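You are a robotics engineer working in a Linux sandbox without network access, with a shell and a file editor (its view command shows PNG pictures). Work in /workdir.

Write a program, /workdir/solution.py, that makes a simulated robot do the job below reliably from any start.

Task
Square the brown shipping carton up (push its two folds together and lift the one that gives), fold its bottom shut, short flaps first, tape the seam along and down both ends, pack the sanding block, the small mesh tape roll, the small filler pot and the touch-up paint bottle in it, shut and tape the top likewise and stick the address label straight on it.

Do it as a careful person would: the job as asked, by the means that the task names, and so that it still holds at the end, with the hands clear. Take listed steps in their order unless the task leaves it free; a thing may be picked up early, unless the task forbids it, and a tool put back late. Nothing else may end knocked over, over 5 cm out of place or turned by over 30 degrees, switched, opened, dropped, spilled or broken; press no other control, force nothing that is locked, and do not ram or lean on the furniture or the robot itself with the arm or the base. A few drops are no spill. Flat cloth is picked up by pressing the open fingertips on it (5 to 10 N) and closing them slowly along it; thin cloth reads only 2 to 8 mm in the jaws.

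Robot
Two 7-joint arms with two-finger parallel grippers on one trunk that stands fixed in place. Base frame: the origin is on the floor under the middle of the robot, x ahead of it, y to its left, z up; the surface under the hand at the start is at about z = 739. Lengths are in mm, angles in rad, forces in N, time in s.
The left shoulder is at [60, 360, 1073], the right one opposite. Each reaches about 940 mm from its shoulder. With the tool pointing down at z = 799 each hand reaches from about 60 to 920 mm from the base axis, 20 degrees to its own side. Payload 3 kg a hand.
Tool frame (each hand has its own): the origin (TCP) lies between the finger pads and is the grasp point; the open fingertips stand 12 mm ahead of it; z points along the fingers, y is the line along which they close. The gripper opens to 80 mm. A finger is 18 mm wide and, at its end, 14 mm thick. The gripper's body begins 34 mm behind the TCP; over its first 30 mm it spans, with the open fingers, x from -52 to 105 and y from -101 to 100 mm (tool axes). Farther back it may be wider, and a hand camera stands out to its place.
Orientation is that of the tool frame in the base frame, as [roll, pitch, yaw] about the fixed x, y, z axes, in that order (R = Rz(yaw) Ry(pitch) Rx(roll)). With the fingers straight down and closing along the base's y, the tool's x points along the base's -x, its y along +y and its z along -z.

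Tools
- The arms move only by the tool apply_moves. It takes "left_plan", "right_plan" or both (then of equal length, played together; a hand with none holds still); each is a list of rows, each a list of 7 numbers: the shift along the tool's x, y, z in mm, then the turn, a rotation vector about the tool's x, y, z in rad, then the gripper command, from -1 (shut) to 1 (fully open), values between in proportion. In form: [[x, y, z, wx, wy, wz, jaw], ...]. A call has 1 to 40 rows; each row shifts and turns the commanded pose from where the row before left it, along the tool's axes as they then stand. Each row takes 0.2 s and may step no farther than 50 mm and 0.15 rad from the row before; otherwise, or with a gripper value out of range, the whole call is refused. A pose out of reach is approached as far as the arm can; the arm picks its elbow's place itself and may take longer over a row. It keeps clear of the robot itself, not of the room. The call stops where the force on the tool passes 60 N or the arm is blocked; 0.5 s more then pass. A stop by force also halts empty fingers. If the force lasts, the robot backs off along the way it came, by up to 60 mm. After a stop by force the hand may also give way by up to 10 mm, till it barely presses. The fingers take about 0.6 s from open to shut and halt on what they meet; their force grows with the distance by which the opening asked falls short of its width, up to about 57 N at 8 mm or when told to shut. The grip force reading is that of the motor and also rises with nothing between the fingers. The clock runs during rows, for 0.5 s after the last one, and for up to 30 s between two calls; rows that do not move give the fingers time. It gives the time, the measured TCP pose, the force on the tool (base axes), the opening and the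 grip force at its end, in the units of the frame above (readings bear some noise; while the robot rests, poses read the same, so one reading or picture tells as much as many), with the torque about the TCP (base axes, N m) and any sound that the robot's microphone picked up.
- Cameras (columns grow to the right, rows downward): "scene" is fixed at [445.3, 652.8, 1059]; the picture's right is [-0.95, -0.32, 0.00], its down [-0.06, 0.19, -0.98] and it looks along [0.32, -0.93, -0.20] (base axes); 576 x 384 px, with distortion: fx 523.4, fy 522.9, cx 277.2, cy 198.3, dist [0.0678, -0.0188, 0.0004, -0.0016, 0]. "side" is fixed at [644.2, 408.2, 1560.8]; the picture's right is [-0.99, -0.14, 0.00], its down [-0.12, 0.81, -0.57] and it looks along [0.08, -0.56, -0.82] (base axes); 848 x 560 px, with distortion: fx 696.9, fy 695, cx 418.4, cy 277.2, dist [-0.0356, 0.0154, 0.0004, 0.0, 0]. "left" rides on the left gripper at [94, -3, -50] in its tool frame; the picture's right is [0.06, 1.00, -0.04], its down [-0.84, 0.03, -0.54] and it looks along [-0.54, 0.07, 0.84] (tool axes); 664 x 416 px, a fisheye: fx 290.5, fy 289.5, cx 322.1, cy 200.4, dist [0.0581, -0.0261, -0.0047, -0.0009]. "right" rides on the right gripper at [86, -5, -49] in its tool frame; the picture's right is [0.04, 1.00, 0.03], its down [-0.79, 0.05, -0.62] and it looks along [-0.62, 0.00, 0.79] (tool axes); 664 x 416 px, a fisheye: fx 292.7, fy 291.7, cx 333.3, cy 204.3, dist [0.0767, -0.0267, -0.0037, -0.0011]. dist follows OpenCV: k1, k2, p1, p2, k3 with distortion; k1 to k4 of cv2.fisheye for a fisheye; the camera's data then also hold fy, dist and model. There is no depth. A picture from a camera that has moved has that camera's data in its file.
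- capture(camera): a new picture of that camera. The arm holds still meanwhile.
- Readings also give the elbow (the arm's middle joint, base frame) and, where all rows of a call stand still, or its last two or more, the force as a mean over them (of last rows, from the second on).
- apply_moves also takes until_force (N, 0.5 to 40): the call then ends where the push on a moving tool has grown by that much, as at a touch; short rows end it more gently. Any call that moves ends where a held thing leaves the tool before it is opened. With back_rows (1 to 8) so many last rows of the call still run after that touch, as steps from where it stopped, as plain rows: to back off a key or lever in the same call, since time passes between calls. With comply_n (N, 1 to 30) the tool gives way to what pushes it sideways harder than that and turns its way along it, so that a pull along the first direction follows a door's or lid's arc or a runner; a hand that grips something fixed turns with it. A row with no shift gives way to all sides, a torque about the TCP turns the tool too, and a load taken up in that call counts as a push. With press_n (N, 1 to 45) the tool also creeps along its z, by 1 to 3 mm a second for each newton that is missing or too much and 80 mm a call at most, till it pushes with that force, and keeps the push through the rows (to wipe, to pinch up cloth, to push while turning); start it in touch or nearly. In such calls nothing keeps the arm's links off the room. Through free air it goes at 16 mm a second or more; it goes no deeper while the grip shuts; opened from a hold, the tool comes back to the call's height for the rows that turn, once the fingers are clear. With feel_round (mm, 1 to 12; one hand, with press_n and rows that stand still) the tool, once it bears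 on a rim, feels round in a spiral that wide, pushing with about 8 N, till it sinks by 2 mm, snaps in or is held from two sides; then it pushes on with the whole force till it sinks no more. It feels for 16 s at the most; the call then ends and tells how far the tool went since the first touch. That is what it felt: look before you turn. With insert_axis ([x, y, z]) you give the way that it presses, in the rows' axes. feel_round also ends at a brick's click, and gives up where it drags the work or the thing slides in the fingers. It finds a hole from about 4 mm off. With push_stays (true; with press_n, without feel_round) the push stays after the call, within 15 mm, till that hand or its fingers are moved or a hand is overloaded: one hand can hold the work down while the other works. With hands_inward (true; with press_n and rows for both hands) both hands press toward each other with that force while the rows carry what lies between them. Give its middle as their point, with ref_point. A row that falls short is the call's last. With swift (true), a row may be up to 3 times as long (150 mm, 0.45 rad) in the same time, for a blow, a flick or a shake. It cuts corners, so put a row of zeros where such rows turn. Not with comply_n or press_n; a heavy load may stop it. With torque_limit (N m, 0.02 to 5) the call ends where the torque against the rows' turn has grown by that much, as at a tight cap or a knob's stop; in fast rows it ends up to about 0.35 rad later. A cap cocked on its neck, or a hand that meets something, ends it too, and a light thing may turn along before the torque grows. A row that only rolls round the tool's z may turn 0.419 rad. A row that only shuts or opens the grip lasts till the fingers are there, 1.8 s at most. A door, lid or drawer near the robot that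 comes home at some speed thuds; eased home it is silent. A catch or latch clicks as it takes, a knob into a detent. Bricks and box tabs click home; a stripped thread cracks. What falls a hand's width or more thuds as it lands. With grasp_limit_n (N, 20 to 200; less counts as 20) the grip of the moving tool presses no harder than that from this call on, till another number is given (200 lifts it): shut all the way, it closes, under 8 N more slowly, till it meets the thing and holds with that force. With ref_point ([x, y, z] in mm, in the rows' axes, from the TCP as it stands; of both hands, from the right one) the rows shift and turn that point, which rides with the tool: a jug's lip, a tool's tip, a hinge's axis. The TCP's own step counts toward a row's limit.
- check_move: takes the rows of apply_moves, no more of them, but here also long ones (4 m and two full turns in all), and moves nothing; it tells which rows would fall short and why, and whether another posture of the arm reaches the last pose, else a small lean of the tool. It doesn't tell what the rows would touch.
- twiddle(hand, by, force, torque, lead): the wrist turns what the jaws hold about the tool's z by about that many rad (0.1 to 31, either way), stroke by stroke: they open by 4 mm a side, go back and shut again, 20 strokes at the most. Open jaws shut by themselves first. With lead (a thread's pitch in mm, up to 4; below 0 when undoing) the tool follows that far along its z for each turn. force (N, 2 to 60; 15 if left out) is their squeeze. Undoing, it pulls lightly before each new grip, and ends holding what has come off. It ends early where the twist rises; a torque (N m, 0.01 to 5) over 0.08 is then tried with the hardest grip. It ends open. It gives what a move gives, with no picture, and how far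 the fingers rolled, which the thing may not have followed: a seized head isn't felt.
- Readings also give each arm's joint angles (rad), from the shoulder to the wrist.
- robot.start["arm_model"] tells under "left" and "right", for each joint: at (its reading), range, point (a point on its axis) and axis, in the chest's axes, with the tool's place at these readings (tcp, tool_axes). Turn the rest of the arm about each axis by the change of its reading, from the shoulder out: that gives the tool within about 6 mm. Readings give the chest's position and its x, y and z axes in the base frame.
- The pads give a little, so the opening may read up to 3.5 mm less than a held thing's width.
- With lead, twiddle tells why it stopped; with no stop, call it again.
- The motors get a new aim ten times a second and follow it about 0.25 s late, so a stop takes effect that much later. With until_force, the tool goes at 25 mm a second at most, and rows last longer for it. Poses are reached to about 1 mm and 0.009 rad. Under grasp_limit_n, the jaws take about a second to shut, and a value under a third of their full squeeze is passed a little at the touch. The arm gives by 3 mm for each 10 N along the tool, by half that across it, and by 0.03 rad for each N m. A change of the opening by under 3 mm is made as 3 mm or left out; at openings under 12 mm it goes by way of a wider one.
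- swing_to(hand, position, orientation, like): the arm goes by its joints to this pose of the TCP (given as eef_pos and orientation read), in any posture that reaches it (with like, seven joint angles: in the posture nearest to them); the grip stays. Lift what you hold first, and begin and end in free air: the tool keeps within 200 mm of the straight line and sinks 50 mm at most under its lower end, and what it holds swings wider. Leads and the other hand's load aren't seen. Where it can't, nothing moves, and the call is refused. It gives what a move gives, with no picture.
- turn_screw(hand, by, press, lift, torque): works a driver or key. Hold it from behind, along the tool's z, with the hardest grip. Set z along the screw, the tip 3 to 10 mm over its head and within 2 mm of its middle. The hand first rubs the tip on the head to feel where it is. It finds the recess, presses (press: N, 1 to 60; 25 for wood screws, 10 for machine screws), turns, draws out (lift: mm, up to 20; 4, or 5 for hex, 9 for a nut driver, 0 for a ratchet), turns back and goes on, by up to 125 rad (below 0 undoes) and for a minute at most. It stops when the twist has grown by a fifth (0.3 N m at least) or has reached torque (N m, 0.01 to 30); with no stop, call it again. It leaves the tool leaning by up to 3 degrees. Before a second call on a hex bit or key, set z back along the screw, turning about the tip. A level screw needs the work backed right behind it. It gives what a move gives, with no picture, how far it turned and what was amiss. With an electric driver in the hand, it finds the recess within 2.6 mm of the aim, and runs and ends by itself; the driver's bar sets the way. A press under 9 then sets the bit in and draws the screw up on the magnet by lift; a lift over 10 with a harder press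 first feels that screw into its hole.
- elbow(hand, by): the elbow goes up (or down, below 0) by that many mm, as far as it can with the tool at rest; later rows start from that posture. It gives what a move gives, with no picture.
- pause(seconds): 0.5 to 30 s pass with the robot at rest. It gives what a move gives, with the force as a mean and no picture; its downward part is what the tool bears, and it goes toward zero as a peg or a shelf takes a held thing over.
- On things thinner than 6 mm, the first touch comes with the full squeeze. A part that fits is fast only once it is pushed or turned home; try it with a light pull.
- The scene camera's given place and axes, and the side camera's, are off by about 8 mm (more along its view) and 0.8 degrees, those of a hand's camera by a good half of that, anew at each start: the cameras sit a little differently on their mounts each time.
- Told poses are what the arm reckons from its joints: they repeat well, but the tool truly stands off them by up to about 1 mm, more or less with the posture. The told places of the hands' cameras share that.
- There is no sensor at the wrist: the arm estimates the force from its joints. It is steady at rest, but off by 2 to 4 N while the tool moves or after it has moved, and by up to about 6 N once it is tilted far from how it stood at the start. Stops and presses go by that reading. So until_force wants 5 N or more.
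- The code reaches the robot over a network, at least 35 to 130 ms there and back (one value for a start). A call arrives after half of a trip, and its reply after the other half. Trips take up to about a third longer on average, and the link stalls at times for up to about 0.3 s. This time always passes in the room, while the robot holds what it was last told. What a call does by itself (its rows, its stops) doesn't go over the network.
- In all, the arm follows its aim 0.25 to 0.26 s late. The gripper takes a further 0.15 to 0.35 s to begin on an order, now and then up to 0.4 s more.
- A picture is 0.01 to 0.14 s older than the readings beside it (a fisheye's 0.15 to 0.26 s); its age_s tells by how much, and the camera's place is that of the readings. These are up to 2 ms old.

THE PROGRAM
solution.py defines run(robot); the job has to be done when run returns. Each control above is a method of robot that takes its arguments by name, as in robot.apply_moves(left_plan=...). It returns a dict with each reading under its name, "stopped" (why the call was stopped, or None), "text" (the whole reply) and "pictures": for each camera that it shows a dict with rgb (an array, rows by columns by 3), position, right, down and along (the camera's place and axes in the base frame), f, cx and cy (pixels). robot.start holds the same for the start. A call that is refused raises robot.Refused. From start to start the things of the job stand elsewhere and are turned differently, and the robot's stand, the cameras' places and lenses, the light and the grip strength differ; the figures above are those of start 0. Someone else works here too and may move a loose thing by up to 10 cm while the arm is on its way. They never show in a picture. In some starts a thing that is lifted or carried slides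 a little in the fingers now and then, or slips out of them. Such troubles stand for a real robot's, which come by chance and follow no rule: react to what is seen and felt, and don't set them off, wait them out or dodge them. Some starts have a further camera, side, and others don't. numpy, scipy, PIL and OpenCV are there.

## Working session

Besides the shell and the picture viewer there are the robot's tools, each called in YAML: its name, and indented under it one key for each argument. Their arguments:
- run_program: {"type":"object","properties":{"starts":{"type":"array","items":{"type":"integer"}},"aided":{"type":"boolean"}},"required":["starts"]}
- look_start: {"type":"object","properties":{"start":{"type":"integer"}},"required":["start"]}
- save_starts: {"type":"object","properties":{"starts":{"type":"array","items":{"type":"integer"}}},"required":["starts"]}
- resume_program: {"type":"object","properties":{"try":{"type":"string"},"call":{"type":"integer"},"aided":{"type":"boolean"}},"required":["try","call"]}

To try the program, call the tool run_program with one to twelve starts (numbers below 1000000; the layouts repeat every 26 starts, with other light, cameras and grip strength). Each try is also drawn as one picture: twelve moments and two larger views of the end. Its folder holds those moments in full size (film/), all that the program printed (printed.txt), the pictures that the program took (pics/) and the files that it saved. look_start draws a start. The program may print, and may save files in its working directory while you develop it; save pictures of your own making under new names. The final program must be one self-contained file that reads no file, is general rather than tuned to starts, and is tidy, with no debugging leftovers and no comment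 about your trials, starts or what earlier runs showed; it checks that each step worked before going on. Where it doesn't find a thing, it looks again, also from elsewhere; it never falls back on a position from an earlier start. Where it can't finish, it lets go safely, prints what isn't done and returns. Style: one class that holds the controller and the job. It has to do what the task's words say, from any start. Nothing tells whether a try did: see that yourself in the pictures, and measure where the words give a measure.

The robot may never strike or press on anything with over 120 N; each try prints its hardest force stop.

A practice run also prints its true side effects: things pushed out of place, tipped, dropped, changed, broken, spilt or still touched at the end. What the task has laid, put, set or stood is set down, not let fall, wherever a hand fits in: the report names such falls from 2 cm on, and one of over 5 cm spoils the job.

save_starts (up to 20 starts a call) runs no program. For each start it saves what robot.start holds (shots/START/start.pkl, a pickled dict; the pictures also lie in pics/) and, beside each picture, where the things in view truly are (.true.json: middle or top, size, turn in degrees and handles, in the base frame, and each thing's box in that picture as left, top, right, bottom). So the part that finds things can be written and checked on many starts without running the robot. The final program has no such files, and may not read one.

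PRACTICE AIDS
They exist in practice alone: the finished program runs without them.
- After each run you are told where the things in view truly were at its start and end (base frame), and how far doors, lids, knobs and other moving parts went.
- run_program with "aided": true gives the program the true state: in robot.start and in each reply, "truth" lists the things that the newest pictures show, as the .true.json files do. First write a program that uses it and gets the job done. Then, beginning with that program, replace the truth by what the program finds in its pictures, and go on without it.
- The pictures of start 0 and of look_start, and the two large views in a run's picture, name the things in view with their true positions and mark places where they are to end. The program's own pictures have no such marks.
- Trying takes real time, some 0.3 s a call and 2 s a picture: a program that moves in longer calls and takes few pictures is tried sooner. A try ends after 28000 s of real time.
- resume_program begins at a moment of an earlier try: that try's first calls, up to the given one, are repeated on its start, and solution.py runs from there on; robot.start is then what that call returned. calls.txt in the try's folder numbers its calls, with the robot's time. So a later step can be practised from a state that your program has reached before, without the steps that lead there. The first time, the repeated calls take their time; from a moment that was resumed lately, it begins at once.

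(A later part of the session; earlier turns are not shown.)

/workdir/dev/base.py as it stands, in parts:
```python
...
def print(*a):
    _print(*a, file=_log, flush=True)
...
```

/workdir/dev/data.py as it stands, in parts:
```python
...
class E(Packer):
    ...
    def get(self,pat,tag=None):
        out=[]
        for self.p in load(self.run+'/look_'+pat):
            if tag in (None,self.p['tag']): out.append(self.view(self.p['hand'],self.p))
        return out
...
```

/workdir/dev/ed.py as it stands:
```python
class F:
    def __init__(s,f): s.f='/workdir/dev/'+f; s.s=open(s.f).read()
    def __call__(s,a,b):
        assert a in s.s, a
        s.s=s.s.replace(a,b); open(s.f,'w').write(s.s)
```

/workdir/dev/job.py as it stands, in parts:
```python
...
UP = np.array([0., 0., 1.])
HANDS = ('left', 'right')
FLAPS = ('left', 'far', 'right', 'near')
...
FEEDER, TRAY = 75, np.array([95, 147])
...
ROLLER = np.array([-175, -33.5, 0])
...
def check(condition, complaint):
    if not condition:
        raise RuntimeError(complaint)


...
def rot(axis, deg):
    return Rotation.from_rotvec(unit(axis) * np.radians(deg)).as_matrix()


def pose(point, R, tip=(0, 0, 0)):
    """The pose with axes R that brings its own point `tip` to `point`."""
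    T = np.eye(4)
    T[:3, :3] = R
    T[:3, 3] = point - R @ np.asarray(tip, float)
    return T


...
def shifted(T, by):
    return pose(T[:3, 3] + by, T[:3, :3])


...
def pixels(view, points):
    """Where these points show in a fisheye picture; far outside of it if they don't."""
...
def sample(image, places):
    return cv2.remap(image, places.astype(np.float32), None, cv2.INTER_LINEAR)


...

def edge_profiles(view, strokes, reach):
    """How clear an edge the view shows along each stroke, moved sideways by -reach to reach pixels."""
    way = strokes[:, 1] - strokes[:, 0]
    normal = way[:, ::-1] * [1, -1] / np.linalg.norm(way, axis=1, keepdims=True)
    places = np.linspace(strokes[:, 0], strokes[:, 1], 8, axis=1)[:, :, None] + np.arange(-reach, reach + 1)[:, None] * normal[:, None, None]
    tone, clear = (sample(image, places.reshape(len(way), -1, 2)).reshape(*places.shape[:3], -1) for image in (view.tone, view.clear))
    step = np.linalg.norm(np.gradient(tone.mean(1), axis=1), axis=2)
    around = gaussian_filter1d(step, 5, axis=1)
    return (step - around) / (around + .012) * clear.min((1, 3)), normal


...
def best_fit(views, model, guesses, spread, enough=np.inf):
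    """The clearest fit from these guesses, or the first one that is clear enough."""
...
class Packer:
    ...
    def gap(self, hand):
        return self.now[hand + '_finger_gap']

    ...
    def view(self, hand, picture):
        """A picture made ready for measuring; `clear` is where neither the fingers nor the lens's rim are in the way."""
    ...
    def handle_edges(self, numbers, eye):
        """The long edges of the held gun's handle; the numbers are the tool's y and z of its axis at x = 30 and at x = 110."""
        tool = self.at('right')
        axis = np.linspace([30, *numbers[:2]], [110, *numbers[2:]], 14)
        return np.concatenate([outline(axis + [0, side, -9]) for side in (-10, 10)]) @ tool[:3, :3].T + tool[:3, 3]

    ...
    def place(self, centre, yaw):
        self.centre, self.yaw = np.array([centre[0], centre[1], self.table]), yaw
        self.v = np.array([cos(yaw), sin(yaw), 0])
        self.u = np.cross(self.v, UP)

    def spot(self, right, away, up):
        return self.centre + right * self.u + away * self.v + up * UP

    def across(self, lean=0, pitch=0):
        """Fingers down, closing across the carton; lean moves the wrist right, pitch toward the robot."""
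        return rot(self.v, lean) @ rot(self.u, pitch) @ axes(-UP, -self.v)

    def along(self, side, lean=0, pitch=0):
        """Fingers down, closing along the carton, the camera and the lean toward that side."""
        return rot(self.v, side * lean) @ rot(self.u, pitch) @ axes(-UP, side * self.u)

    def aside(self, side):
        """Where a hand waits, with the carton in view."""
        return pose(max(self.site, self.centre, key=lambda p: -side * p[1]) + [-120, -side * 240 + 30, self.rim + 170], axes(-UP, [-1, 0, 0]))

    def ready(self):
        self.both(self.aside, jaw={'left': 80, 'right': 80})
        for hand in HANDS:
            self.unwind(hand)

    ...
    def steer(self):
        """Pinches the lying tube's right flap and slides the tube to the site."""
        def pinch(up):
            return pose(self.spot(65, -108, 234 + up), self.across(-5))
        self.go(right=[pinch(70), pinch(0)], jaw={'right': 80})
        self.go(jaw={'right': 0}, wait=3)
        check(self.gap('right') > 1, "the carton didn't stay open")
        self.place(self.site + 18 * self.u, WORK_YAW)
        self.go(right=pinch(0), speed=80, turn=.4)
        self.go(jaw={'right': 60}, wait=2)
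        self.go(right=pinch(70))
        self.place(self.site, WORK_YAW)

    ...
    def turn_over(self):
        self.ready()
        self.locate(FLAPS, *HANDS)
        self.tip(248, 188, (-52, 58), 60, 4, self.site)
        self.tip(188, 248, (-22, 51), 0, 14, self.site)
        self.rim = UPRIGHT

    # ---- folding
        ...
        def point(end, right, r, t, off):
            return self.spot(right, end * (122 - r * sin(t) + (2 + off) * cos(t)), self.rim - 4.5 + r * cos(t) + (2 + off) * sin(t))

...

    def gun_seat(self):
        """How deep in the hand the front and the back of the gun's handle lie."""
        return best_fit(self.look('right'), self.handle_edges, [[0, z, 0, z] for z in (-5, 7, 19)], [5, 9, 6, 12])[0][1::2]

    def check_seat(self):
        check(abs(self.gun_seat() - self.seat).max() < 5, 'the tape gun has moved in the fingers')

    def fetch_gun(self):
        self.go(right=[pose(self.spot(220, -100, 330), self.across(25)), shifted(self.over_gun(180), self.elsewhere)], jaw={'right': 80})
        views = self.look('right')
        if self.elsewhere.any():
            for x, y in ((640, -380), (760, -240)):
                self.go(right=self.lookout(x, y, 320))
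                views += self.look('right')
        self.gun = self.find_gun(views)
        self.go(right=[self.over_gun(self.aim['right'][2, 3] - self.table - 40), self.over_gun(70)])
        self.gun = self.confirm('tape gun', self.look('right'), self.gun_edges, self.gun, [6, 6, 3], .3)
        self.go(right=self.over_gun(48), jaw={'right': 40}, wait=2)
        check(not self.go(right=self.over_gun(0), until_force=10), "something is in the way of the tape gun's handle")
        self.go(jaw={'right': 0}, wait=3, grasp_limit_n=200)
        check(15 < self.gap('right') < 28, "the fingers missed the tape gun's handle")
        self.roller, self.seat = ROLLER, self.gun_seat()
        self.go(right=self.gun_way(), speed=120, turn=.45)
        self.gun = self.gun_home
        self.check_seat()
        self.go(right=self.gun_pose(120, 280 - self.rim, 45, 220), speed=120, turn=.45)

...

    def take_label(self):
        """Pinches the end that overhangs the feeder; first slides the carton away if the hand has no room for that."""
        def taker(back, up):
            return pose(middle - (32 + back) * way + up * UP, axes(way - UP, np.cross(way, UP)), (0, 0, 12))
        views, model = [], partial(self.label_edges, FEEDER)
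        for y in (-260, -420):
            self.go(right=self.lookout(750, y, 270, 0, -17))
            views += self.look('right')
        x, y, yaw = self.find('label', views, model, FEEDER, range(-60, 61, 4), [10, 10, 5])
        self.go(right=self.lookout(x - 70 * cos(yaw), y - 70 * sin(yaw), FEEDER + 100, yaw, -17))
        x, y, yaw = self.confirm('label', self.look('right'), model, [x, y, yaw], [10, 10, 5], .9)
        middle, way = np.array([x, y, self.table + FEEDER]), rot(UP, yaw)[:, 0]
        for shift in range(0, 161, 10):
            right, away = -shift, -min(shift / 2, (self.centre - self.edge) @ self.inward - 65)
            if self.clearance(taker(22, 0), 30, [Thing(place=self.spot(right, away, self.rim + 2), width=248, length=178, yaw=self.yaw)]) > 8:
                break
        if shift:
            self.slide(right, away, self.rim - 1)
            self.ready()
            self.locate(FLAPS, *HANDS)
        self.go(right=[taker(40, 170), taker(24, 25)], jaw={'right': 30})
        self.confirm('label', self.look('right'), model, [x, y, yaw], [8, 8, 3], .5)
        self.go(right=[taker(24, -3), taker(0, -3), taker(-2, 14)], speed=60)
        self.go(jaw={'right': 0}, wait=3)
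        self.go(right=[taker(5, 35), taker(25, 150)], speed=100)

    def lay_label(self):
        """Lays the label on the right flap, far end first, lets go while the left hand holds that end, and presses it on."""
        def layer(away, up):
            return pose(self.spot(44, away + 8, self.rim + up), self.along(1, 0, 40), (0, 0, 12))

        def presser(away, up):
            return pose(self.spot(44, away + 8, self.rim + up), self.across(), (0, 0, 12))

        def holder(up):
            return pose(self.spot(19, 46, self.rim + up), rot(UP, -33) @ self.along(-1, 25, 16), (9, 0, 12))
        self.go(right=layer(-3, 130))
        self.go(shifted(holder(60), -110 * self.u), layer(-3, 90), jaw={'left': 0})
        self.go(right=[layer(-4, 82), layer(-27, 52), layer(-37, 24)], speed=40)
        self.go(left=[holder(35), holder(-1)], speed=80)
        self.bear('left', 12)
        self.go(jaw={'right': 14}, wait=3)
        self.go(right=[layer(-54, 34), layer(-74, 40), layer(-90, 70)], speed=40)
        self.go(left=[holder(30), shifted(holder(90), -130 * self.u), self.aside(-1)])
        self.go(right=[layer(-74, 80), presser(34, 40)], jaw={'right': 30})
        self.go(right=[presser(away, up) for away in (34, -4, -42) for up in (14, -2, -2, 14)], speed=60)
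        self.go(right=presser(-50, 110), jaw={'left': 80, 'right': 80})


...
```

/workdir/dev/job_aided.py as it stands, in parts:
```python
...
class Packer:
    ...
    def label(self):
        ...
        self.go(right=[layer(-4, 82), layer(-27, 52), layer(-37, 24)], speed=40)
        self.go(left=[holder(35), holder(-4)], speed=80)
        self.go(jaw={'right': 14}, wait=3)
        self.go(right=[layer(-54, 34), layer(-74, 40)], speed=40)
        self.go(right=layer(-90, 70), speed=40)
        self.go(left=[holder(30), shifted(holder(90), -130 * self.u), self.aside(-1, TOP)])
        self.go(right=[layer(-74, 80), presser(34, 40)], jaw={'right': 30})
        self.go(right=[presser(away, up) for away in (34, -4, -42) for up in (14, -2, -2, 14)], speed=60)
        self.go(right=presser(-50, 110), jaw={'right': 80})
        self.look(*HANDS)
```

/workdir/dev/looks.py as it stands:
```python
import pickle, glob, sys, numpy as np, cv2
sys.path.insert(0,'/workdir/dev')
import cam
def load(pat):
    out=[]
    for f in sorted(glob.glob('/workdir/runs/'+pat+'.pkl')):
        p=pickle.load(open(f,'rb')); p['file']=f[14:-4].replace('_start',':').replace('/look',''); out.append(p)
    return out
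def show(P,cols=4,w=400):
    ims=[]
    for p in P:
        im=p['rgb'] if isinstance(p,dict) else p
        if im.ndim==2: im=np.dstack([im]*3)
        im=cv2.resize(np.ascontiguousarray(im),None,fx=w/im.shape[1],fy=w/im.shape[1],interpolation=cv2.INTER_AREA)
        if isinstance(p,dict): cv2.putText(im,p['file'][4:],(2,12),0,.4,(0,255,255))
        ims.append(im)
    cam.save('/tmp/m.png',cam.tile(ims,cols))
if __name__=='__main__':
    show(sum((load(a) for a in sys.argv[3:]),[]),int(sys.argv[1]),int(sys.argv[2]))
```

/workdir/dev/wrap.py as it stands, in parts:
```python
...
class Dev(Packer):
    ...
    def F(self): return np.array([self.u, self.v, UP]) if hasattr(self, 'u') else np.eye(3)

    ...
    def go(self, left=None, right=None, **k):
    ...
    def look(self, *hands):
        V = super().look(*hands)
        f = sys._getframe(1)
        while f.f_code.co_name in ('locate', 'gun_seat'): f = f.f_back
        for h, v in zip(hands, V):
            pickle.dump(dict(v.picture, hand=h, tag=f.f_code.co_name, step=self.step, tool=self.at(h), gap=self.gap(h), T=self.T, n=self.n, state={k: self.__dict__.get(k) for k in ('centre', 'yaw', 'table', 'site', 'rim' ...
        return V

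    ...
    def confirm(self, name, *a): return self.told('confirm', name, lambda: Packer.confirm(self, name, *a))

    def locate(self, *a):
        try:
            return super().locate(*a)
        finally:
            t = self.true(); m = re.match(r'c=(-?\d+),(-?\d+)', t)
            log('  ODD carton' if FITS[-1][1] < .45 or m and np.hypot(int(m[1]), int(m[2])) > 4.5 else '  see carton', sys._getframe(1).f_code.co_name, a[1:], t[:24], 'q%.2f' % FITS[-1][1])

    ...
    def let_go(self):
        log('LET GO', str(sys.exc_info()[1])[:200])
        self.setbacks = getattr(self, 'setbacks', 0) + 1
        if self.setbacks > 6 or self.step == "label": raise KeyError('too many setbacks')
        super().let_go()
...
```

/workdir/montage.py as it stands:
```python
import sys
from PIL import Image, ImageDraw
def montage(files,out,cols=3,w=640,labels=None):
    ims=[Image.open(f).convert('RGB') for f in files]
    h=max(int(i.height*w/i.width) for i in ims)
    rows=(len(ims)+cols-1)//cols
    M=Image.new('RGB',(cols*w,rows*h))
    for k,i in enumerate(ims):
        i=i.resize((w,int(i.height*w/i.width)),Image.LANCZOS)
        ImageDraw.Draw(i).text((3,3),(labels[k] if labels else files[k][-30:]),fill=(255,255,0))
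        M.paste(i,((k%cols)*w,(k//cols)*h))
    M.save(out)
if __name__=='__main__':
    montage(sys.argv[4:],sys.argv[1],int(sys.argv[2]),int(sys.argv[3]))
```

```bash
cd /workdir && : > dev/extra.py && cp dev/job.py solution.py && cat > /tmp/s.py <<'E'
import sys; sys.path.insert(0,'dev')
from data import *
np.set_printoptions(precision=2)
G=np.stack(np.meshgrid(np.arange(-28,29,4),np.arange(-28,29,4),[0]),-1)[:,:,0]
def st(v,c):
    px=pixels(v,G+c)
    if not sample(v.clear,px).mean()>.8: return '-'
    t=sample(v.tone,px).reshape(-1,3)
    return '%.1f/%.1f(%.1f,%.1f)'%(np.percentile(t[:,0],80),np.percentile(t[:,0],80)-np.median(v.tone[v.clear>0][:,0]),*np.median(t,0)[1:])
for run in sorted(os.path.basename(d) for d in glob.glob('runs/07[0123]_*')):
    if not glob.glob('runs/%s/look_*label*'%run): continue
    e=E(run); V=e.get('*label*right*'); T=[v for v in V if v.picture['tag']=='take_label']
    if len(T)<3: continue
    c=np.array(T[2].picture['T']['address label']['centre'])
    def flap(v):
        s=v.picture['state']; e.place(s['centre'],s['yaw']); return e.spot(44,2,105)
    L=e.get('*label*left*')
    print(run[9:],'feeder',st(T[2],c),'empty',st(V[-1],c),st(L[-1],c),'| bare',st(V[0],flap(V[1])),'laid',st(V[-1],flap(V[-1])),st(L[-1],flap(V[-1])))
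E
python3 /tmp/s.py
```

```text
27 feeder 5.5/0.6(0.1,-0.1) empty - - | bare 5.0/0.1(0.4,-0.7) laid 5.5/0.6(0.1,-0.1) 5.1/0.2(0.4,-0.5)
12 feeder 5.4/0.6(-0.0,-0.2) empty 4.7/-0.2(-0.1,-0.1) 5.5/0.6(-0.1,0.0) | bare 5.1/0.2(0.4,-0.7) laid 5.5/0.5(-0.0,-0.1) 5.2/0.2(0.1,-0.6)
31 feeder 5.4/0.5(-0.1,-0.2) empty 4.8/-0.1(-0.2,-0.0) 5.5/0.7(0.1,0.0) | bare 4.9/0.2(0.2,-0.7) laid 5.4/0.5(-0.1,-0.2) 5.1/0.2(0.5,-0.6)
33 feeder 5.6/0.7(0.0,0.0) empty 5.0/0.0(-0.1,0.2) - | bare 5.3/0.3(0.4,-0.5) laid 5.6/0.6(0.0,0.0) 5.1/0.3(0.4,-0.6)
52 feeder 5.5/0.6(-0.0,-0.0) empty - 5.4/0.8(-0.0,-0.1) | bare 5.0/0.1(0.3,-0.7) laid 5.6/0.6(-0.0,-0.0) 4.9/0.2(0.3,-0.8)
54 feeder 5.5/0.7(0.1,-0.1) empty 4.7/-0.2(0.1,0.0) 4.6/-0.2(-0.1,0.1) | bare 5.1/0.1(0.5,-0.6) laid 5.4/0.5(0.4,-0.3) 5.0/0.1(0.7,-1.7)
55 feeder 5.5/0.5(0.2,0.1) empty 4.7/-0.1(0.1,0.2) 5.4/0.8(0.0,0.0) | bare 5.1/0.2(0.5,-0.6) laid 5.3/0.5(0.2,0.1) 5.0/0.4(0.4,-0.6)
56 feeder 5.4/0.7(-0.0,-0.0) empty 4.6/-0.1(-0.1,0.1) 5.5/0.7(0.0,-0.1) | bare 5.0/0.3(0.3,-0.8) laid 5.4/0.7(-0.0,-0.0) 5.1/0.3(0.3,-0.8)
58 feeder 5.5/0.5(0.1,0.0) empty 4.7/-0.2(-0.0,0.2) 5.6/0.5(0.0,0.0) | bare 4.9/0.1(0.5,-0.5) laid 5.4/0.5(0.1,0.0) 5.2/0.1(0.4,-0.5)
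60 feeder 5.5/0.6(0.1,0.1) empty 4.9/-0.1(-0.0,0.3) 5.4/0.7(0.0,-0.1) | bare 5.3/0.3(0.4,-0.4) laid 5.5/0.5(0.1,0.1) 5.1/0.4(0.4,-0.6)
61 feeder 5.6/0.7(-0.0,-0.1) empty 5.6/1.1(-0.0,-0.1) 5.6/0.7(-0.0,-0.1) | bare 5.0/0.3(0.2,-0.8) laid - 5.1/0.3(0.3,-0.8)
53 feeder 5.5/0.6(0.0,0.1) empty - - | bare 4.9/0.1(0.4,-0.4) laid 5.5/0.5(0.0,0.1) 5.6/0.6(-0.0,0.0)
54 feeder 5.5/0.7(0.1,-0.1) empty - 4.6/-0.2(-0.1,0.0) | bare 5.1/0.1(0.5,-0.6) laid 5.5/0.6(0.1,-0.1) 5.4/0.7(-0.0,-0.1)
57 feeder 5.5/0.7(0.0,-0.1) empty 4.9/0.0(-0.1,0.0) 4.7/-0.1(-0.1,0.2) | bare 5.1/0.3(0.4,-0.6) laid 5.5/0.6(0.0,-0.1) 5.5/0.7(0.0,-0.0)
59 feeder 5.5/0.5(0.0,-0.1) empty 4.8/-0.2(-0.1,0.0) - | bare 5.2/0.1(0.3,-0.7) laid 5.5/0.5(0.0,-0.1) 5.6/0.5(-0.0,-0.0)
61 feeder 5.5/0.7(-0.0,-0.2) empty 4.9/-0.0(-0.2,-0.1) 4.9/0.0(-0.1,-0.1) | bare 5.1/0.3(0.2,-0.8) laid 5.5/0.6(-0.0,-0.2) 5.6/0.7(-0.0,-0.2)
```

```bash
cd /workdir/dev && cp job.py job_076.py && cat > /tmp/e.py <<'E'
from ed import F; rep=F('job.py')
rep('''    def gun_seat(self):
        """How deep in the hand the front and the back of the gun's handle lie."""
        return best_fit(self.look('right'), self.handle_edges, [[0, z, 0, z] for z in (-5, 7, 19)], [5, 9, 6, 12])[0][1::2]

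    def check_seat(self):
        check(abs(self.gun_seat() - self.seat).max() < 5, 'the tape gun has moved in the fingers')
''','''    def check_seat(self):
        """Sees that the front and the back of the gun's handle lie as deep in the hand as they were gripped."""
        numbers, _ = best_fit(self.look('right'), self.handle_edges, [[0, z, 0, z] for z in (0, 12, 24)], [5, 9, 6, 12])
        check(abs(numbers[1::2]).max() < 6, 'the tape gun has moved in the fingers')
''')
rep('axis + [0, side, -9]','axis + [0, side, -14.5]')
rep('self.roller, self.seat = ROLLER, self.gun_seat()','self.roller = ROLLER')
rep('''        self.ready()
        self.locate(FLAPS, *HANDS)
        self.take_label()
        self.lay_label()
        self.locate(FLAPS, 'left')
        wanted''','''        if not self.labelled():
            self.take_label()
            self.lay_label()
            check(self.labelled(), "the label didn't reach the carton")
        self.press_label()
        wanted''')
rep('''    def take_label(self):''','''    def labelled(self):
        self.ready()
        return shows_paper(self.locate(FLAPS, *HANDS)[-1], self.spot(44, 15, self.rim))

    def take_label(self):''')
rep('''        x, y, yaw = self.confirm('label', self.look('right'), model, [x, y, yaw], [10, 10, 5], .9)
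        middle, way = np.array([x, y, self.table + FEEDER]), rot(UP, yaw)[:, 0]
''','''        views = self.look('right')
        x, y, yaw = self.confirm('label', views, model, [x, y, yaw], [10, 10, 5], .9)
        middle, way = np.array([x, y, self.table + FEEDER]), rot(UP, yaw)[:, 0]
        check(shows_paper(views[0], middle), 'there is no label on the feeder')
''')
rep('''        self.go(jaw={'right': 0}, wait=3)
        self.go(right=[taker(5, 35)''','''        self.go(jaw={'right': 0}, wait=3)
        check(self.gap('right') < 3, 'the fingers hold more than the label')
        self.go(right=[taker(5, 35)''')
rep('''far end first, lets go while the left hand holds that end, and presses it on."""
        def layer(away, up):
            return pose(self.spot(44, away + 8, self.rim + up), self.along(1, 0, 40), (0, 0, 12))

        def presser(away, up):
            return pose(self.spot(44, away + 8, self.rim + up), self.across(), (0, 0, 12))
''','''far end first, and lets go while the left hand holds that end."""
        def layer(away, up, lean=0):
            return pose(self.spot(44 + lean, away + 8, self.rim + up), self.along(1, lean, 40), (0, 0, 12))
''')
rep('''        self.go(right=[layer(-54, 34), layer(-74, 40), layer(-90, 70)], speed=40)
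        self.go(left=[holder(30), shifted(holder(90), -130 * self.u), self.aside(-1)])
        self.go(right=[layer(-74, 80), presser(34, 40)], jaw={'right': 30})
''','''        self.go(right=[layer(-54, 33, 5), layer(-74, 38, 14), layer(-88, 60, 24)], speed=40)
        self.go([holder(30), shifted(holder(90), -130 * self.u)], [layer(-88, 70, 24), layer(-60, 160, 24)])

    def press_label(self):
        def presser(away, up):
            return pose(self.spot(44, away + 8, self.rim + up), self.across(), (0, 0, 12))
        self.go(right=presser(34, 40), jaw={'right': 30})
''')
rep('''presser(-50, 110), jaw={'left': 80, 'right': 80})''','''presser(-50, 110), jaw={'right': 80})''')
rep('''def edge_profiles(''','''def shows_paper(view, point):
    """Whether something white lies at this point."""
    patch = np.stack(np.meshgrid(range(-28, 29, 4), range(-28, 29, 4), [0]), -1)[:, :, 0]
    blue = sample(view.tone, pixels(view, point + patch)) @ [1, -1 / 6, 1 / 3]
    return np.percentile(blue, 80) > np.median(view.tone[view.clear > 0, 0]) + .25


def edge_profiles(''')
E
PYTHONPATH=. python3 /tmp/e.py && cd .. && cat > /tmp/s.py <<'E'
import sys; sys.path.insert(0,'dev')
from data import *
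G=np.stack(np.meshgrid(np.arange(-28,29,4),np.arange(-28,29,4),[0]),-1)[:,:,0]
def st(v,c):
    return '%.2f'%(np.percentile(sample(v.tone,pixels(v,G+c))@[1,-1/6,1/3],80)-np.median(v.tone[v.clear>0,0]))
out=[]
for run in sorted(os.path.basename(d) for d in glob.glob('runs/07[01237]_*')):
    if not glob.glob('runs/%s/look_*label*'%run): continue
    e=E(run); V=e.get('*label*right*'); T=[v for v in V if v.picture['tag']=='take_label']
    if len(T)<3: continue
    c=np.array(T[2].picture['T']['address label']['centre'])
    s=V[1].picture['state']; e.place(s['centre'],s['yaw'])
    out.append((st(T[2],c),st(T[0],c),st(V[0],e.spot(44,15,103))))
for o in zip(*out): print(' '.join(o))
E
python3 /tmp/s.py; sed -i "s/in ('locate', 'gun_seat')/in ('locate', 'labelled')/" dev/wrap.py; ./mk.py 77:16 label label
```

```text
0.57 0.53 0.47 0.65 0.58 0.63 0.54 0.72 0.55 0.60 0.70 0.64 0.63 0.64 0.48 0.69 0.55 0.61
0.63 0.59 0.51 0.72 0.71 0.65 0.54 0.80 0.55 0.63 0.64 0.63 0.65 0.60 0.51 0.67 0.59 0.68
-0.19 -0.10 -0.11 0.07 -0.12 -0.11 -0.06 -0.04 -0.18 0.12 -0.04 -0.09 -0.11 0.01 -0.16 -0.05 -0.02 0.09
resume 077_start16 call 495
```

resume_program:
  try: "077_start16"
  call: 495
  aided: true

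```text
start 16: the program ran to its end; ended at 736 s after 77 calls; force stops 0; side effects: none; picture: runs/079_start16/film.png
truly, at the start (base frame, mm): brown shipping carton middle [743.0, 10.0, 742.0], turned -110.0 degrees; sanding block middle [780.0, 343.0, 758.0], turned -92.0 degrees; brown shipping carton inside top [701.0, 25.0, 828.0], turned -110.0 degrees; small mesh tape roll middle [607.0, 277.0, 770.0], turned 98.0 degrees; small filler pot middle [737.0, 245.0, 770.0], turned 93.0 degrees; touch-up paint bottle middle [637.0, 363.0, 777.0], turned -168.0 degrees; address label middle [893.0, -174.0, 815.0], turned -81.0 degrees; brown shipping carton back wall middle [686.0, -150.0, 751.0], turned to 178.0 degrees (shut 90.0, open 0.0); brown shipping carton back bottom flap middle [597.0, -118.0, 751.0], turned to 0.0 degrees (shut 90.0, open 0.0); brown shipping carton right wall middle [674.0, -183.0, 745.0], turned to 2.0 degrees (shut 90.0, open 0.0); brown shipping carton right bottom flap middle [589.0, -153.0, 745.0], turned to -0.0 degrees (shut 90.0, open 0.0); brown shipping carton back top flap middle [774.0, -182.0, 751.0], turned to 0.0 degrees (shut 90.0, open 0.0); brown shipping carton right top flap middle [759.0, -213.0, 745.0], turned to -0.0 degrees (shut 90.0, open 0.0); touch-up goods board middle [703.0, 314.0, 745.0], turned 82.0 degrees; red tape gun middle [731.0, -381.0, 769.0], turned -8.0 degrees; brown shipping carton front bottom flap middle [655.0, 42.0, 742.0], turned to 0.0 degrees (shut 90.0, open 0.0)
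truly, at the end (base frame, mm): brown shipping carton middle [645.0, 47.0, 792.0], turned -13.0 degrees; sanding block middle [633.0, -3.0, 810.0], turned -12.0 degrees; brown shipping carton inside top [626.0, -37.0, 748.0], turned -13.0 degrees; small mesh tape roll middle [561.0, -58.0, 771.0], turned 63.0 degrees; small filler pot middle [637.0, -3.0, 768.0], turned -128.0 degrees; touch-up paint bottle middle [647.0, -73.0, 777.0], turned 153.0 degrees; address label middle [621.0, -81.0, 845.0], turned -103.0 degrees; brown shipping carton back top flap middle [622.0, -81.0, 843.0], turned to 90.2 degrees (shut 90.0, open 0.0); brown shipping carton left top flap middle [552.0, -19.0, 839.0], turned to 90.0 degrees (shut 90.0, open 0.0); brown shipping carton front top flap middle [635.0, 5.0, 843.0], turned to 90.2 degrees (shut 90.0, open 0.0); brown shipping carton right top flap middle [705.0, -57.0, 839.0], turned to 90.0 degrees (shut 90.0, open 0.0); brown shipping carton back wall middle [612.0, -123.0, 792.0], turned to 92.1 degrees (shut 90.0, open 0.0); brown shipping carton left wall middle [510.0, -11.0, 792.0], turned to 87.9 degrees (shut 90.0, open 0.0); brown shipping carton left bottom flap middle [552.0, -19.0, 745.0], turned to 89.7 degrees (shut 90.0, open 0.0); brown shipping carton back bottom flap middle [622.0, -81.0, 742.0], turned to 90.0 degrees (shut 90.0, open 0.0); brown shipping carton right wall middle [747.0, -65.0, 792.0], turned to 87.9 degrees (shut 90.0, open 0.0)
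truly, parts that move: brown shipping carton back wall turns from 90 (shut) to 0 (open) degrees: 178 at the start, 88.8 to 178 on the way, 92.1 at the end; brown shipping carton back bottom flap turns from 90 (shut) to 0 (open) degrees: 0 at the start, -0.2 to 90.3 on the way, 90 at the end; brown shipping carton right wall turns from 90 (shut) to 0 (open) degrees: 2 at the start, 2 to 91.2 on the way, 87.9 at the end; brown shipping carton right bottom flap turns from 90 (shut) to 0 (open) degrees: -0 at the start, -0 to 92.1 on the way, 89.7 at the end; brown shipping carton back top flap turns from 90 (shut) to 0 (open) degrees: 0 at the start, 0 to 90.3 on the way, 90.2 at the end; brown shipping carton right top flap turns from 90 (shut) to 0 (open) degrees: -0 at the start, -0 to 90.5 on the way, 90 at the end; brown shipping carton front bottom flap turns from 90 (shut) to 0 (open) degrees: 0 at the start, -4.2 to 90.3 on the way, 90 at the end; brown shipping carton left bottom flap turns from 90 (shut) to 0 (open) degrees: 0 at the start, 0 to 94.7 on the way, 89.7 at the end
The label sits 1 mm from the middle of the flap, turned by 0.1 degrees.
```

```bash
cd /workdir && cp dev/job.py solution.py; sed -n '/lay_label/,$p' runs/079_start16/log.txt | cut -c1-170; cat runs/076_start14/printed.txt | cut -c1-300; ./mk.py - take_folds pack
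```

```text
545 lay_label:1067 L -2,-1,-1 R 0,-2,-1 | c=-1,-1,52 y0 th88 label 44,27,201 t54 y0   
547 lay_label:1068 L 0,0,-3 R 0,0,-2 | c=-1,-1,52 y0 th88 label 43,23,160 t59 y0   
549 lay_label:1069 L -3,1,0 R 2,0,-1 | c=-1,-1,52 y0 th88 label 44,7,123 t10 y0   
551 lay_label:1070 L 0,-3,11 R 1,-1,0 | c=-1,-1,52 y0 th88   
553 lay_label:1072 L 0,-3,11 R -1,-2,0 | c=-1,-1,52 y0 th88 label 43,4,121 t14 y0   
555 lay_label:1073 L -1,-3,11 R 1,0,-1 | c=-1,-1,52 y0 th88 label 43,1,105 t0 y0   
557 lay_label:1074 L -1,0,-1 R 0,-1,-2 | c=-1,-1,52 y0 th88   
559 ready:594 L -2,0,-1 R 0,-2,-2 | c=-1,-1,52 y0 th88   
560 swing L 0,0,0 R 0,-1,-2 | c=-1,-1,52 y0 th88   
561 swing L 0,2,0 R 0,-2,-2 | c=-1,-1,52 y0 th88   
  see carton labelled ('left', 'right') c=0,0,52 y0 th88 q0.78
566 press_label:1079 L -2,1,-1 R 1,-2,0 | c=0,0,52 y0 th88   
568 press_label:1080 L -1,1,-1 R 0,-1,0 | c=0,0,52 y0 th88   
570 press_label:1081 L -2,0,-1 R 1,-2,-1 | c=0,0,52 y0 th88   
  see confirm label [-0.   0.1  0.4] q1.34 
Trying again: stopped in row 4 (left hand): the held thing left the tool; the commanded pose is now the measured one.
Trying again: stopped in row 4 (left hand): the held thing left the tool; the commanded pose is now the measured one.
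Trying again: the block is not where it was.
The label sits 4 mm from the middle of the flap, turned by 0.0 degrees.
The carton is packed, taped and labelled.
```

run_program:
  starts: [14]
  aided: true

```text
start 14: the program ran to its end; ended at 474 s after 381 calls; force stops 0; side effects: none; picture: runs/080_start14/film.png
truly, at the start (base frame, mm): brown shipping carton middle [657.0, -124.0, 736.0], turned -101.0 degrees; sanding block middle [775.0, 234.0, 753.0], turned -93.0 degrees; brown shipping carton inside top [613.0, -116.0, 823.0], turned -101.0 degrees; small mesh tape roll middle [643.0, 142.0, 764.0], turned -66.0 degrees; small filler pot middle [802.0, 132.0, 765.0], turned 49.0 degrees; touch-up paint bottle middle [632.0, 212.0, 772.0], turned 169.0 degrees; address label middle [891.0, -381.0, 810.0], turned -97.0 degrees; touch-up goods board middle [737.0, 181.0, 741.0], turned 96.0 degrees; brown shipping carton back bottom flap middle [533.0, -273.0, 746.0], turned to 0.0 degrees (shut 90.0, open 0.0); brown shipping carton right bottom flap middle [530.0, -308.0, 739.0], turned to -0.0 degrees (shut 90.0, open 0.0); brown shipping carton left bottom flap middle [575.0, -73.0, 743.0], turned to 0.0 degrees (shut 90.0, open 0.0); brown shipping carton back wall middle [625.0, -291.0, 746.0], turned to 178.0 degrees (shut 90.0, open 0.0); brown shipping carton left wall middle [664.0, -89.0, 743.0], turned to 2.0 degrees (shut 90.0, open 0.0); brown shipping carton front bottom flap middle [565.0, -106.0, 736.0], turned to 0.0 degrees (shut 90.0, open 0.0); brown shipping carton left top flap middle [752.0, -106.0, 743.0], turned to 0.0 degrees (shut 90.0, open 0.0); orange crew t-shirt middle [802.0, 479.0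, 778.0], its own corners (two of the hem, then the upper outer ends) [[708.0, 477.0, 738.0], [814.0, 498.0, 736.0], [714.0, 355.0, 746.0], [737.0, 543.0, 736.0]], the middle of its top edge [910.0, 441.0, 739.0], 12% lying open
truly, at the end (base frame, mm): brown shipping carton middle [655.0, -35.0, 787.0], turned -12.0 degrees; sanding block middle [646.0, -85.0, 799.0], turned -11.0 degrees; brown shipping carton inside top [637.0, -120.0, 742.0], turned -12.0 degrees; small mesh tape roll middle [577.0, -139.0, 765.0], turned -114.0 degrees; small filler pot middle [646.0, -87.0, 762.0], turned -172.0 degrees; touch-up paint bottle middle [657.0, -160.0, 772.0], turned 131.0 degrees; address label middle [891.0, -381.0, 810.0], turned -97.0 degrees; brown shipping carton front top flap middle [655.0, -35.0, 881.0], turned to 0.3 degrees (shut 90.0, open 0.0); brown shipping carton back top flap middle [623.0, -204.0, 881.0], turned to 1.4 degrees (shut 90.0, open 0.0); brown shipping carton right top flap middle [758.0, -145.0, 877.0], turned to 0.2 degrees (shut 90.0, open 0.0); brown shipping carton left top flap middle [520.0, -95.0, 877.0], turned to 0.1 degrees (shut 90.0, open 0.0); brown shipping carton back wall middle [623.0, -205.0, 787.0], turned to 91.2 degrees (shut 90.0, open 0.0); brown shipping carton right wall middle [758.0, -145.0, 787.0], turned to 88.8 degrees (shut 90.0, open 0.0); brown shipping carton left wall middle [520.0, -95.0, 787.0], turned to 88.8 degrees (shut 90.0, open 0.0); brown shipping carton front bottom flap middle [646.0, -77.0, 736.0], turned to 90.2 degrees (shut 90.0, open 0.0); brown shipping carton left bottom flap middle [562.0, -103.0, 740.0], turned to 89.9 degrees (shut 90.0, open 0.0)
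truly, parts that move: brown shipping carton back bottom flap turns from 90 (shut) to 0 (open) degrees: 0 at the start, -0.1 to 90.3 on the way, 90.2 at the end; brown shipping carton right bottom flap turns from 90 (shut) to 0 (open) degrees: -0 at the start, -0 to 92.1 on the way, 89.9 at the end; brown shipping carton left bottom flap turns from 90 (shut) to 0 (open) degrees: 0 at the start, 0 to 94.8 on the way, 89.9 at the end; brown shipping carton back wall turns from 90 (shut) to 0 (open) degrees: 178 at the start, 88.8 to 178 on the way, 91.2 at the end; brown shipping carton left wall turns from 90 (shut) to 0 (open) degrees: 2 at the start, 2 to 91.2 on the way, 88.8 at the end; brown shipping carton front bottom flap turns from 90 (shut) to 0 (open) degrees: 0 at the start, -4 to 90.3 on the way, 90.2 at the end; brown shipping carton left top flap turns from 90 (shut) to 0 (open) degrees: 0 at the start, 0 to 0.1 on the way, 0.1 at the end; brown shipping carton back top flap turns from 90 (shut) to 0 (open) degrees: 0 at the start, 0 to 5.4 on the way, 1.4 at the end
```

```bash
cd /workdir && cp dev/job.py solution.py; tail -22 runs/080_start14/log.txt | cut -c1-170; python3 - <<'E'
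import json,glob
for f in sorted(glob.glob('/workdir/runs/076_start14/pics/*left.json')):
    j=json.load(open(f)); n=int(f.split('/')[-1][:3])
    if 330<n<520: print(n,[round(x) for x in j['position']],end='; ')
E
```

```text
337 pick:987 L 0,1,-2 R 1,1,0 | c=2,-3,52 y0 th89 pot -87,-4,263 t6  gripl 59/18  
339 stow:1003 L 0,0,-3 R 1,0,1 | c=2,-3,52 y0 th89 pot -31,-2,50 t0   
341 stow:1004 L 0,0,-1 R 1,0,0 | c=2,-3,52 y0 th89 pot -31,-2,27 t0  10 (left hand): the force on the tool changed by as much as  
343 stow:1005 L 0,0,0 R 1,0,1 | c=2,-3,52 y0 th89   
345 stow:1006 L -1,1,-2 R 1,0,0 | c=2,-3,52 y0 th89   
347 stow:1007 L 0,0,-1 R 1,0,0 | c=2,-3,52 y0 th89   
349 pick:973 L 0,1,-1 R 1,0,0 | c=2,-3,52 y0 th89   
353 pick:973 L 1,1,0 R 1,0,0 | c=2,-3,52 y0 th89   
  see good block [-0.7  2.3]  q0.15/0.38 s0.43/0.24
357 pick:978 L 0,1,1 R 1,-1,1 | c=2,-3,52 y0 th89   
  see confirm block [-0.9  1.9 -0.4] q0.92 
361 pick:981 L 1,-1,-1 R 1,0,1 | c=2,-3,52 y0 th89   
363 pick:982 L 0,0,2 R 1,0,1 | c=2,-3,52 y0 th89   
365 pick:983 L 0,0,3 R 1,0,1 | c=2,-3,52 y0 th89 board -309,32,6 t0  gripl 49/16  
367 pick:985 L -1,1,-2 R 1,0,1 | c=2,-3,52 y0 th89 block -372,59,87 t0  gripl 49/15  
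  see carton pick ('right',) c=2,-2,52 y0 th89 q0.75
371 pick:987 L -1,1,-1 R 0,-1,0 | c=2,-2,52 y0 th89 block -87,1,273 t6  gripl 49/16  
373 stow:1003 L 1,1,-1 R 0,-1,-1 | c=2,-2,52 y0 th89 block -34,-3,86 t1   
375 stow:1004 L -2,1,0 R 1,-1,0 | c=2,-2,52 y0 th89 block -34,-2,64 t0  10 (left hand): the force on the tool changed by as much as  
377 stow:1005 L -2,1,0 R 1,-1,0 | c=2,-2,52 y0 th89   
379 stow:1006 L -1,0,-1 R 1,-1,0 | c=2,-2,52 y0 th89   
381 stow:1007 L 0,0,0 R 1,-1,-1 | c=2,-2,52 y0 th89   
346 [584, 124, 1075]; 350 [584, 340, 1075]; 354 [573, 273, 884]; 375 [644, 30, 1060]; 379 [644, 245, 1060]; 384 [583, 272, 884]; 411 [625, 75, 1050]; 415 [625, 290, 1050]; 419 [761, 208, 869]; 447 [625, 74, 1050]; 451 [624, 290, 1049]; 455 [689, 242, 846]; 467 [585, 125, 1075]; 471 [585, 339, 1074]; 476 [670, 161, 845]; 503 [440, 150, 1052]; 516 [441, 150, 1053]; 
```

```bash
cd /workdir && grep -n -A7 "confirm bottle" runs/080_start14/log.txt | cut -c1-170; ls runs/076_start14/pics/3[2-8]*left.png | tr '\n' ' '; grep -h "left the tool" runs/0[67]*/log.txt | cut -c1-150; python3 montage.py /tmp/m.png 3 440 $(ls runs/076_start14/pics/3[1-8]*left.png | tail -9)
```

```text
160:  see confirm bottle [-0.8  3.4  0. ] q0.87 
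161-293 pick:981 L 1,0,0 R 3,-1,1 | c=2,-1,52 y0 th89   
162-295 pick:982 L -1,0,1 R 2,-1,0 | c=2,-1,52 y0 th89   
163-297 pick:983 L 0,0,0 R 2,-1,0 | c=2,-1,52 y0 th89  gripl 45/16  
164-299 pick:985 L 0,1,-2 R 2,-1,1 | c=2,-1,52 y0 th89 bottle -324,-74,107 t0  gripl 44/16  
165-  see carton pick ('right',) c=2,-1,52 y0 th89 q0.81
166-303 pick:987 L 0,1,0 R 2,-1,0 | c=2,-1,52 y0 th89 bottle -87,-1,254 t6  gripl 44/16  
167-305 stow:1003 L 1,-1,0 R 2,-1,0 | c=2,-1,52 y0 th89 bottle 36,25,60 t7   
runs/076_start14/pics/320_left.png runs/076_start14/pics/325_left.png runs/076_start14/pics/346_left.png runs/076_start14/pics/350_left.png runs/076_start14/pics/354_left.png runs/076_start14/pics/375_left.png runs/076_start14/pics/379_left.png runs/076_start14/pics/384_left.png 144 pick:481 L -1,2,0 R 1,-1,-1 | c=0,0,52 y0 th88 roll -283,-12,28 t0  4 (left hand): the held thing left the tool; the commanded p 
88 STOP fetch_gun:804 L 1,-1,-2 R -2,0,-1 | c=1,-3,136 y0 th88 gun -44,12,47 roller 167,302,38  6 (right hand): the held thing left the tool; the comm
LET GO stopped in row 6 (right hand): the held thing left the tool; the commanded pose is now the measured one
281 STOP pick:945 L -1,2,-1 R 1,0,-1 | c=1,0,53 y-1 th88  4 (left hand): the held thing left the tool; the commanded p 
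LET GO stopped in row 4 (left hand): the held thing left the tool; the commanded pose is now the measured one
317 STOP pick:947 L -2,-3,-2 R -2,-1,0 | c=3,0,52 y0 th88 roll -203,2,24 t0  15 (left hand): the held thing left the tool; the commanded   [heard: thu
LET GO stopped in row 15 (left hand): the held thing left the tool; the commanded pose is now the measured one
477 STOP pick:945 L -3,0,-1 R -3,0,0 | c=2,1,52 y0 th88 block -353,174,18 t0  4 (left hand): the held thing left the tool; the commanded p 
LET GO stopped in row 4 (left hand): the held thing left the tool; the commanded pose is now the measured one
RuntimeError: stopped in row 4 (left hand): the held thing left the tool; the commanded pose is now the measured one
458 STOP roll_on:848 L -2,2,1 R -2,4,1 | c=-1,-1,51 y0 th88  13 (right hand): the held thing left the tool; the commanded  [heard: rip, snap]
LET GO stopped in row 13 (right hand): the held thing left the tool; the commanded pose is now the measured one
```

View /tmp/m.png

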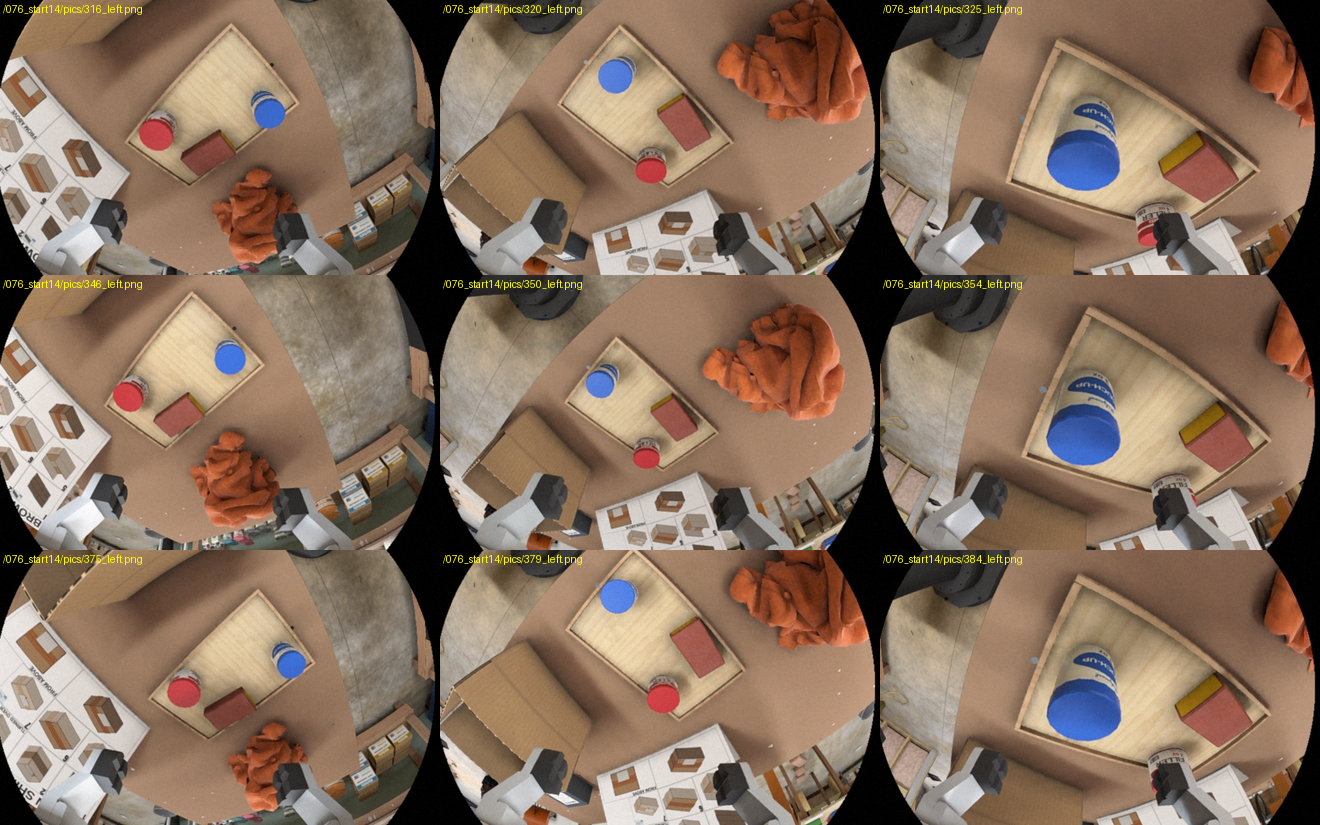

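```bash
cd /workdir && sed -i 's/if self.setbacks > 6 or self.step == "label": raise/if self.setbacks > 6: raise/' dev/wrap.py && ./mk.py - take_folds label
```

```text
(no output)
```

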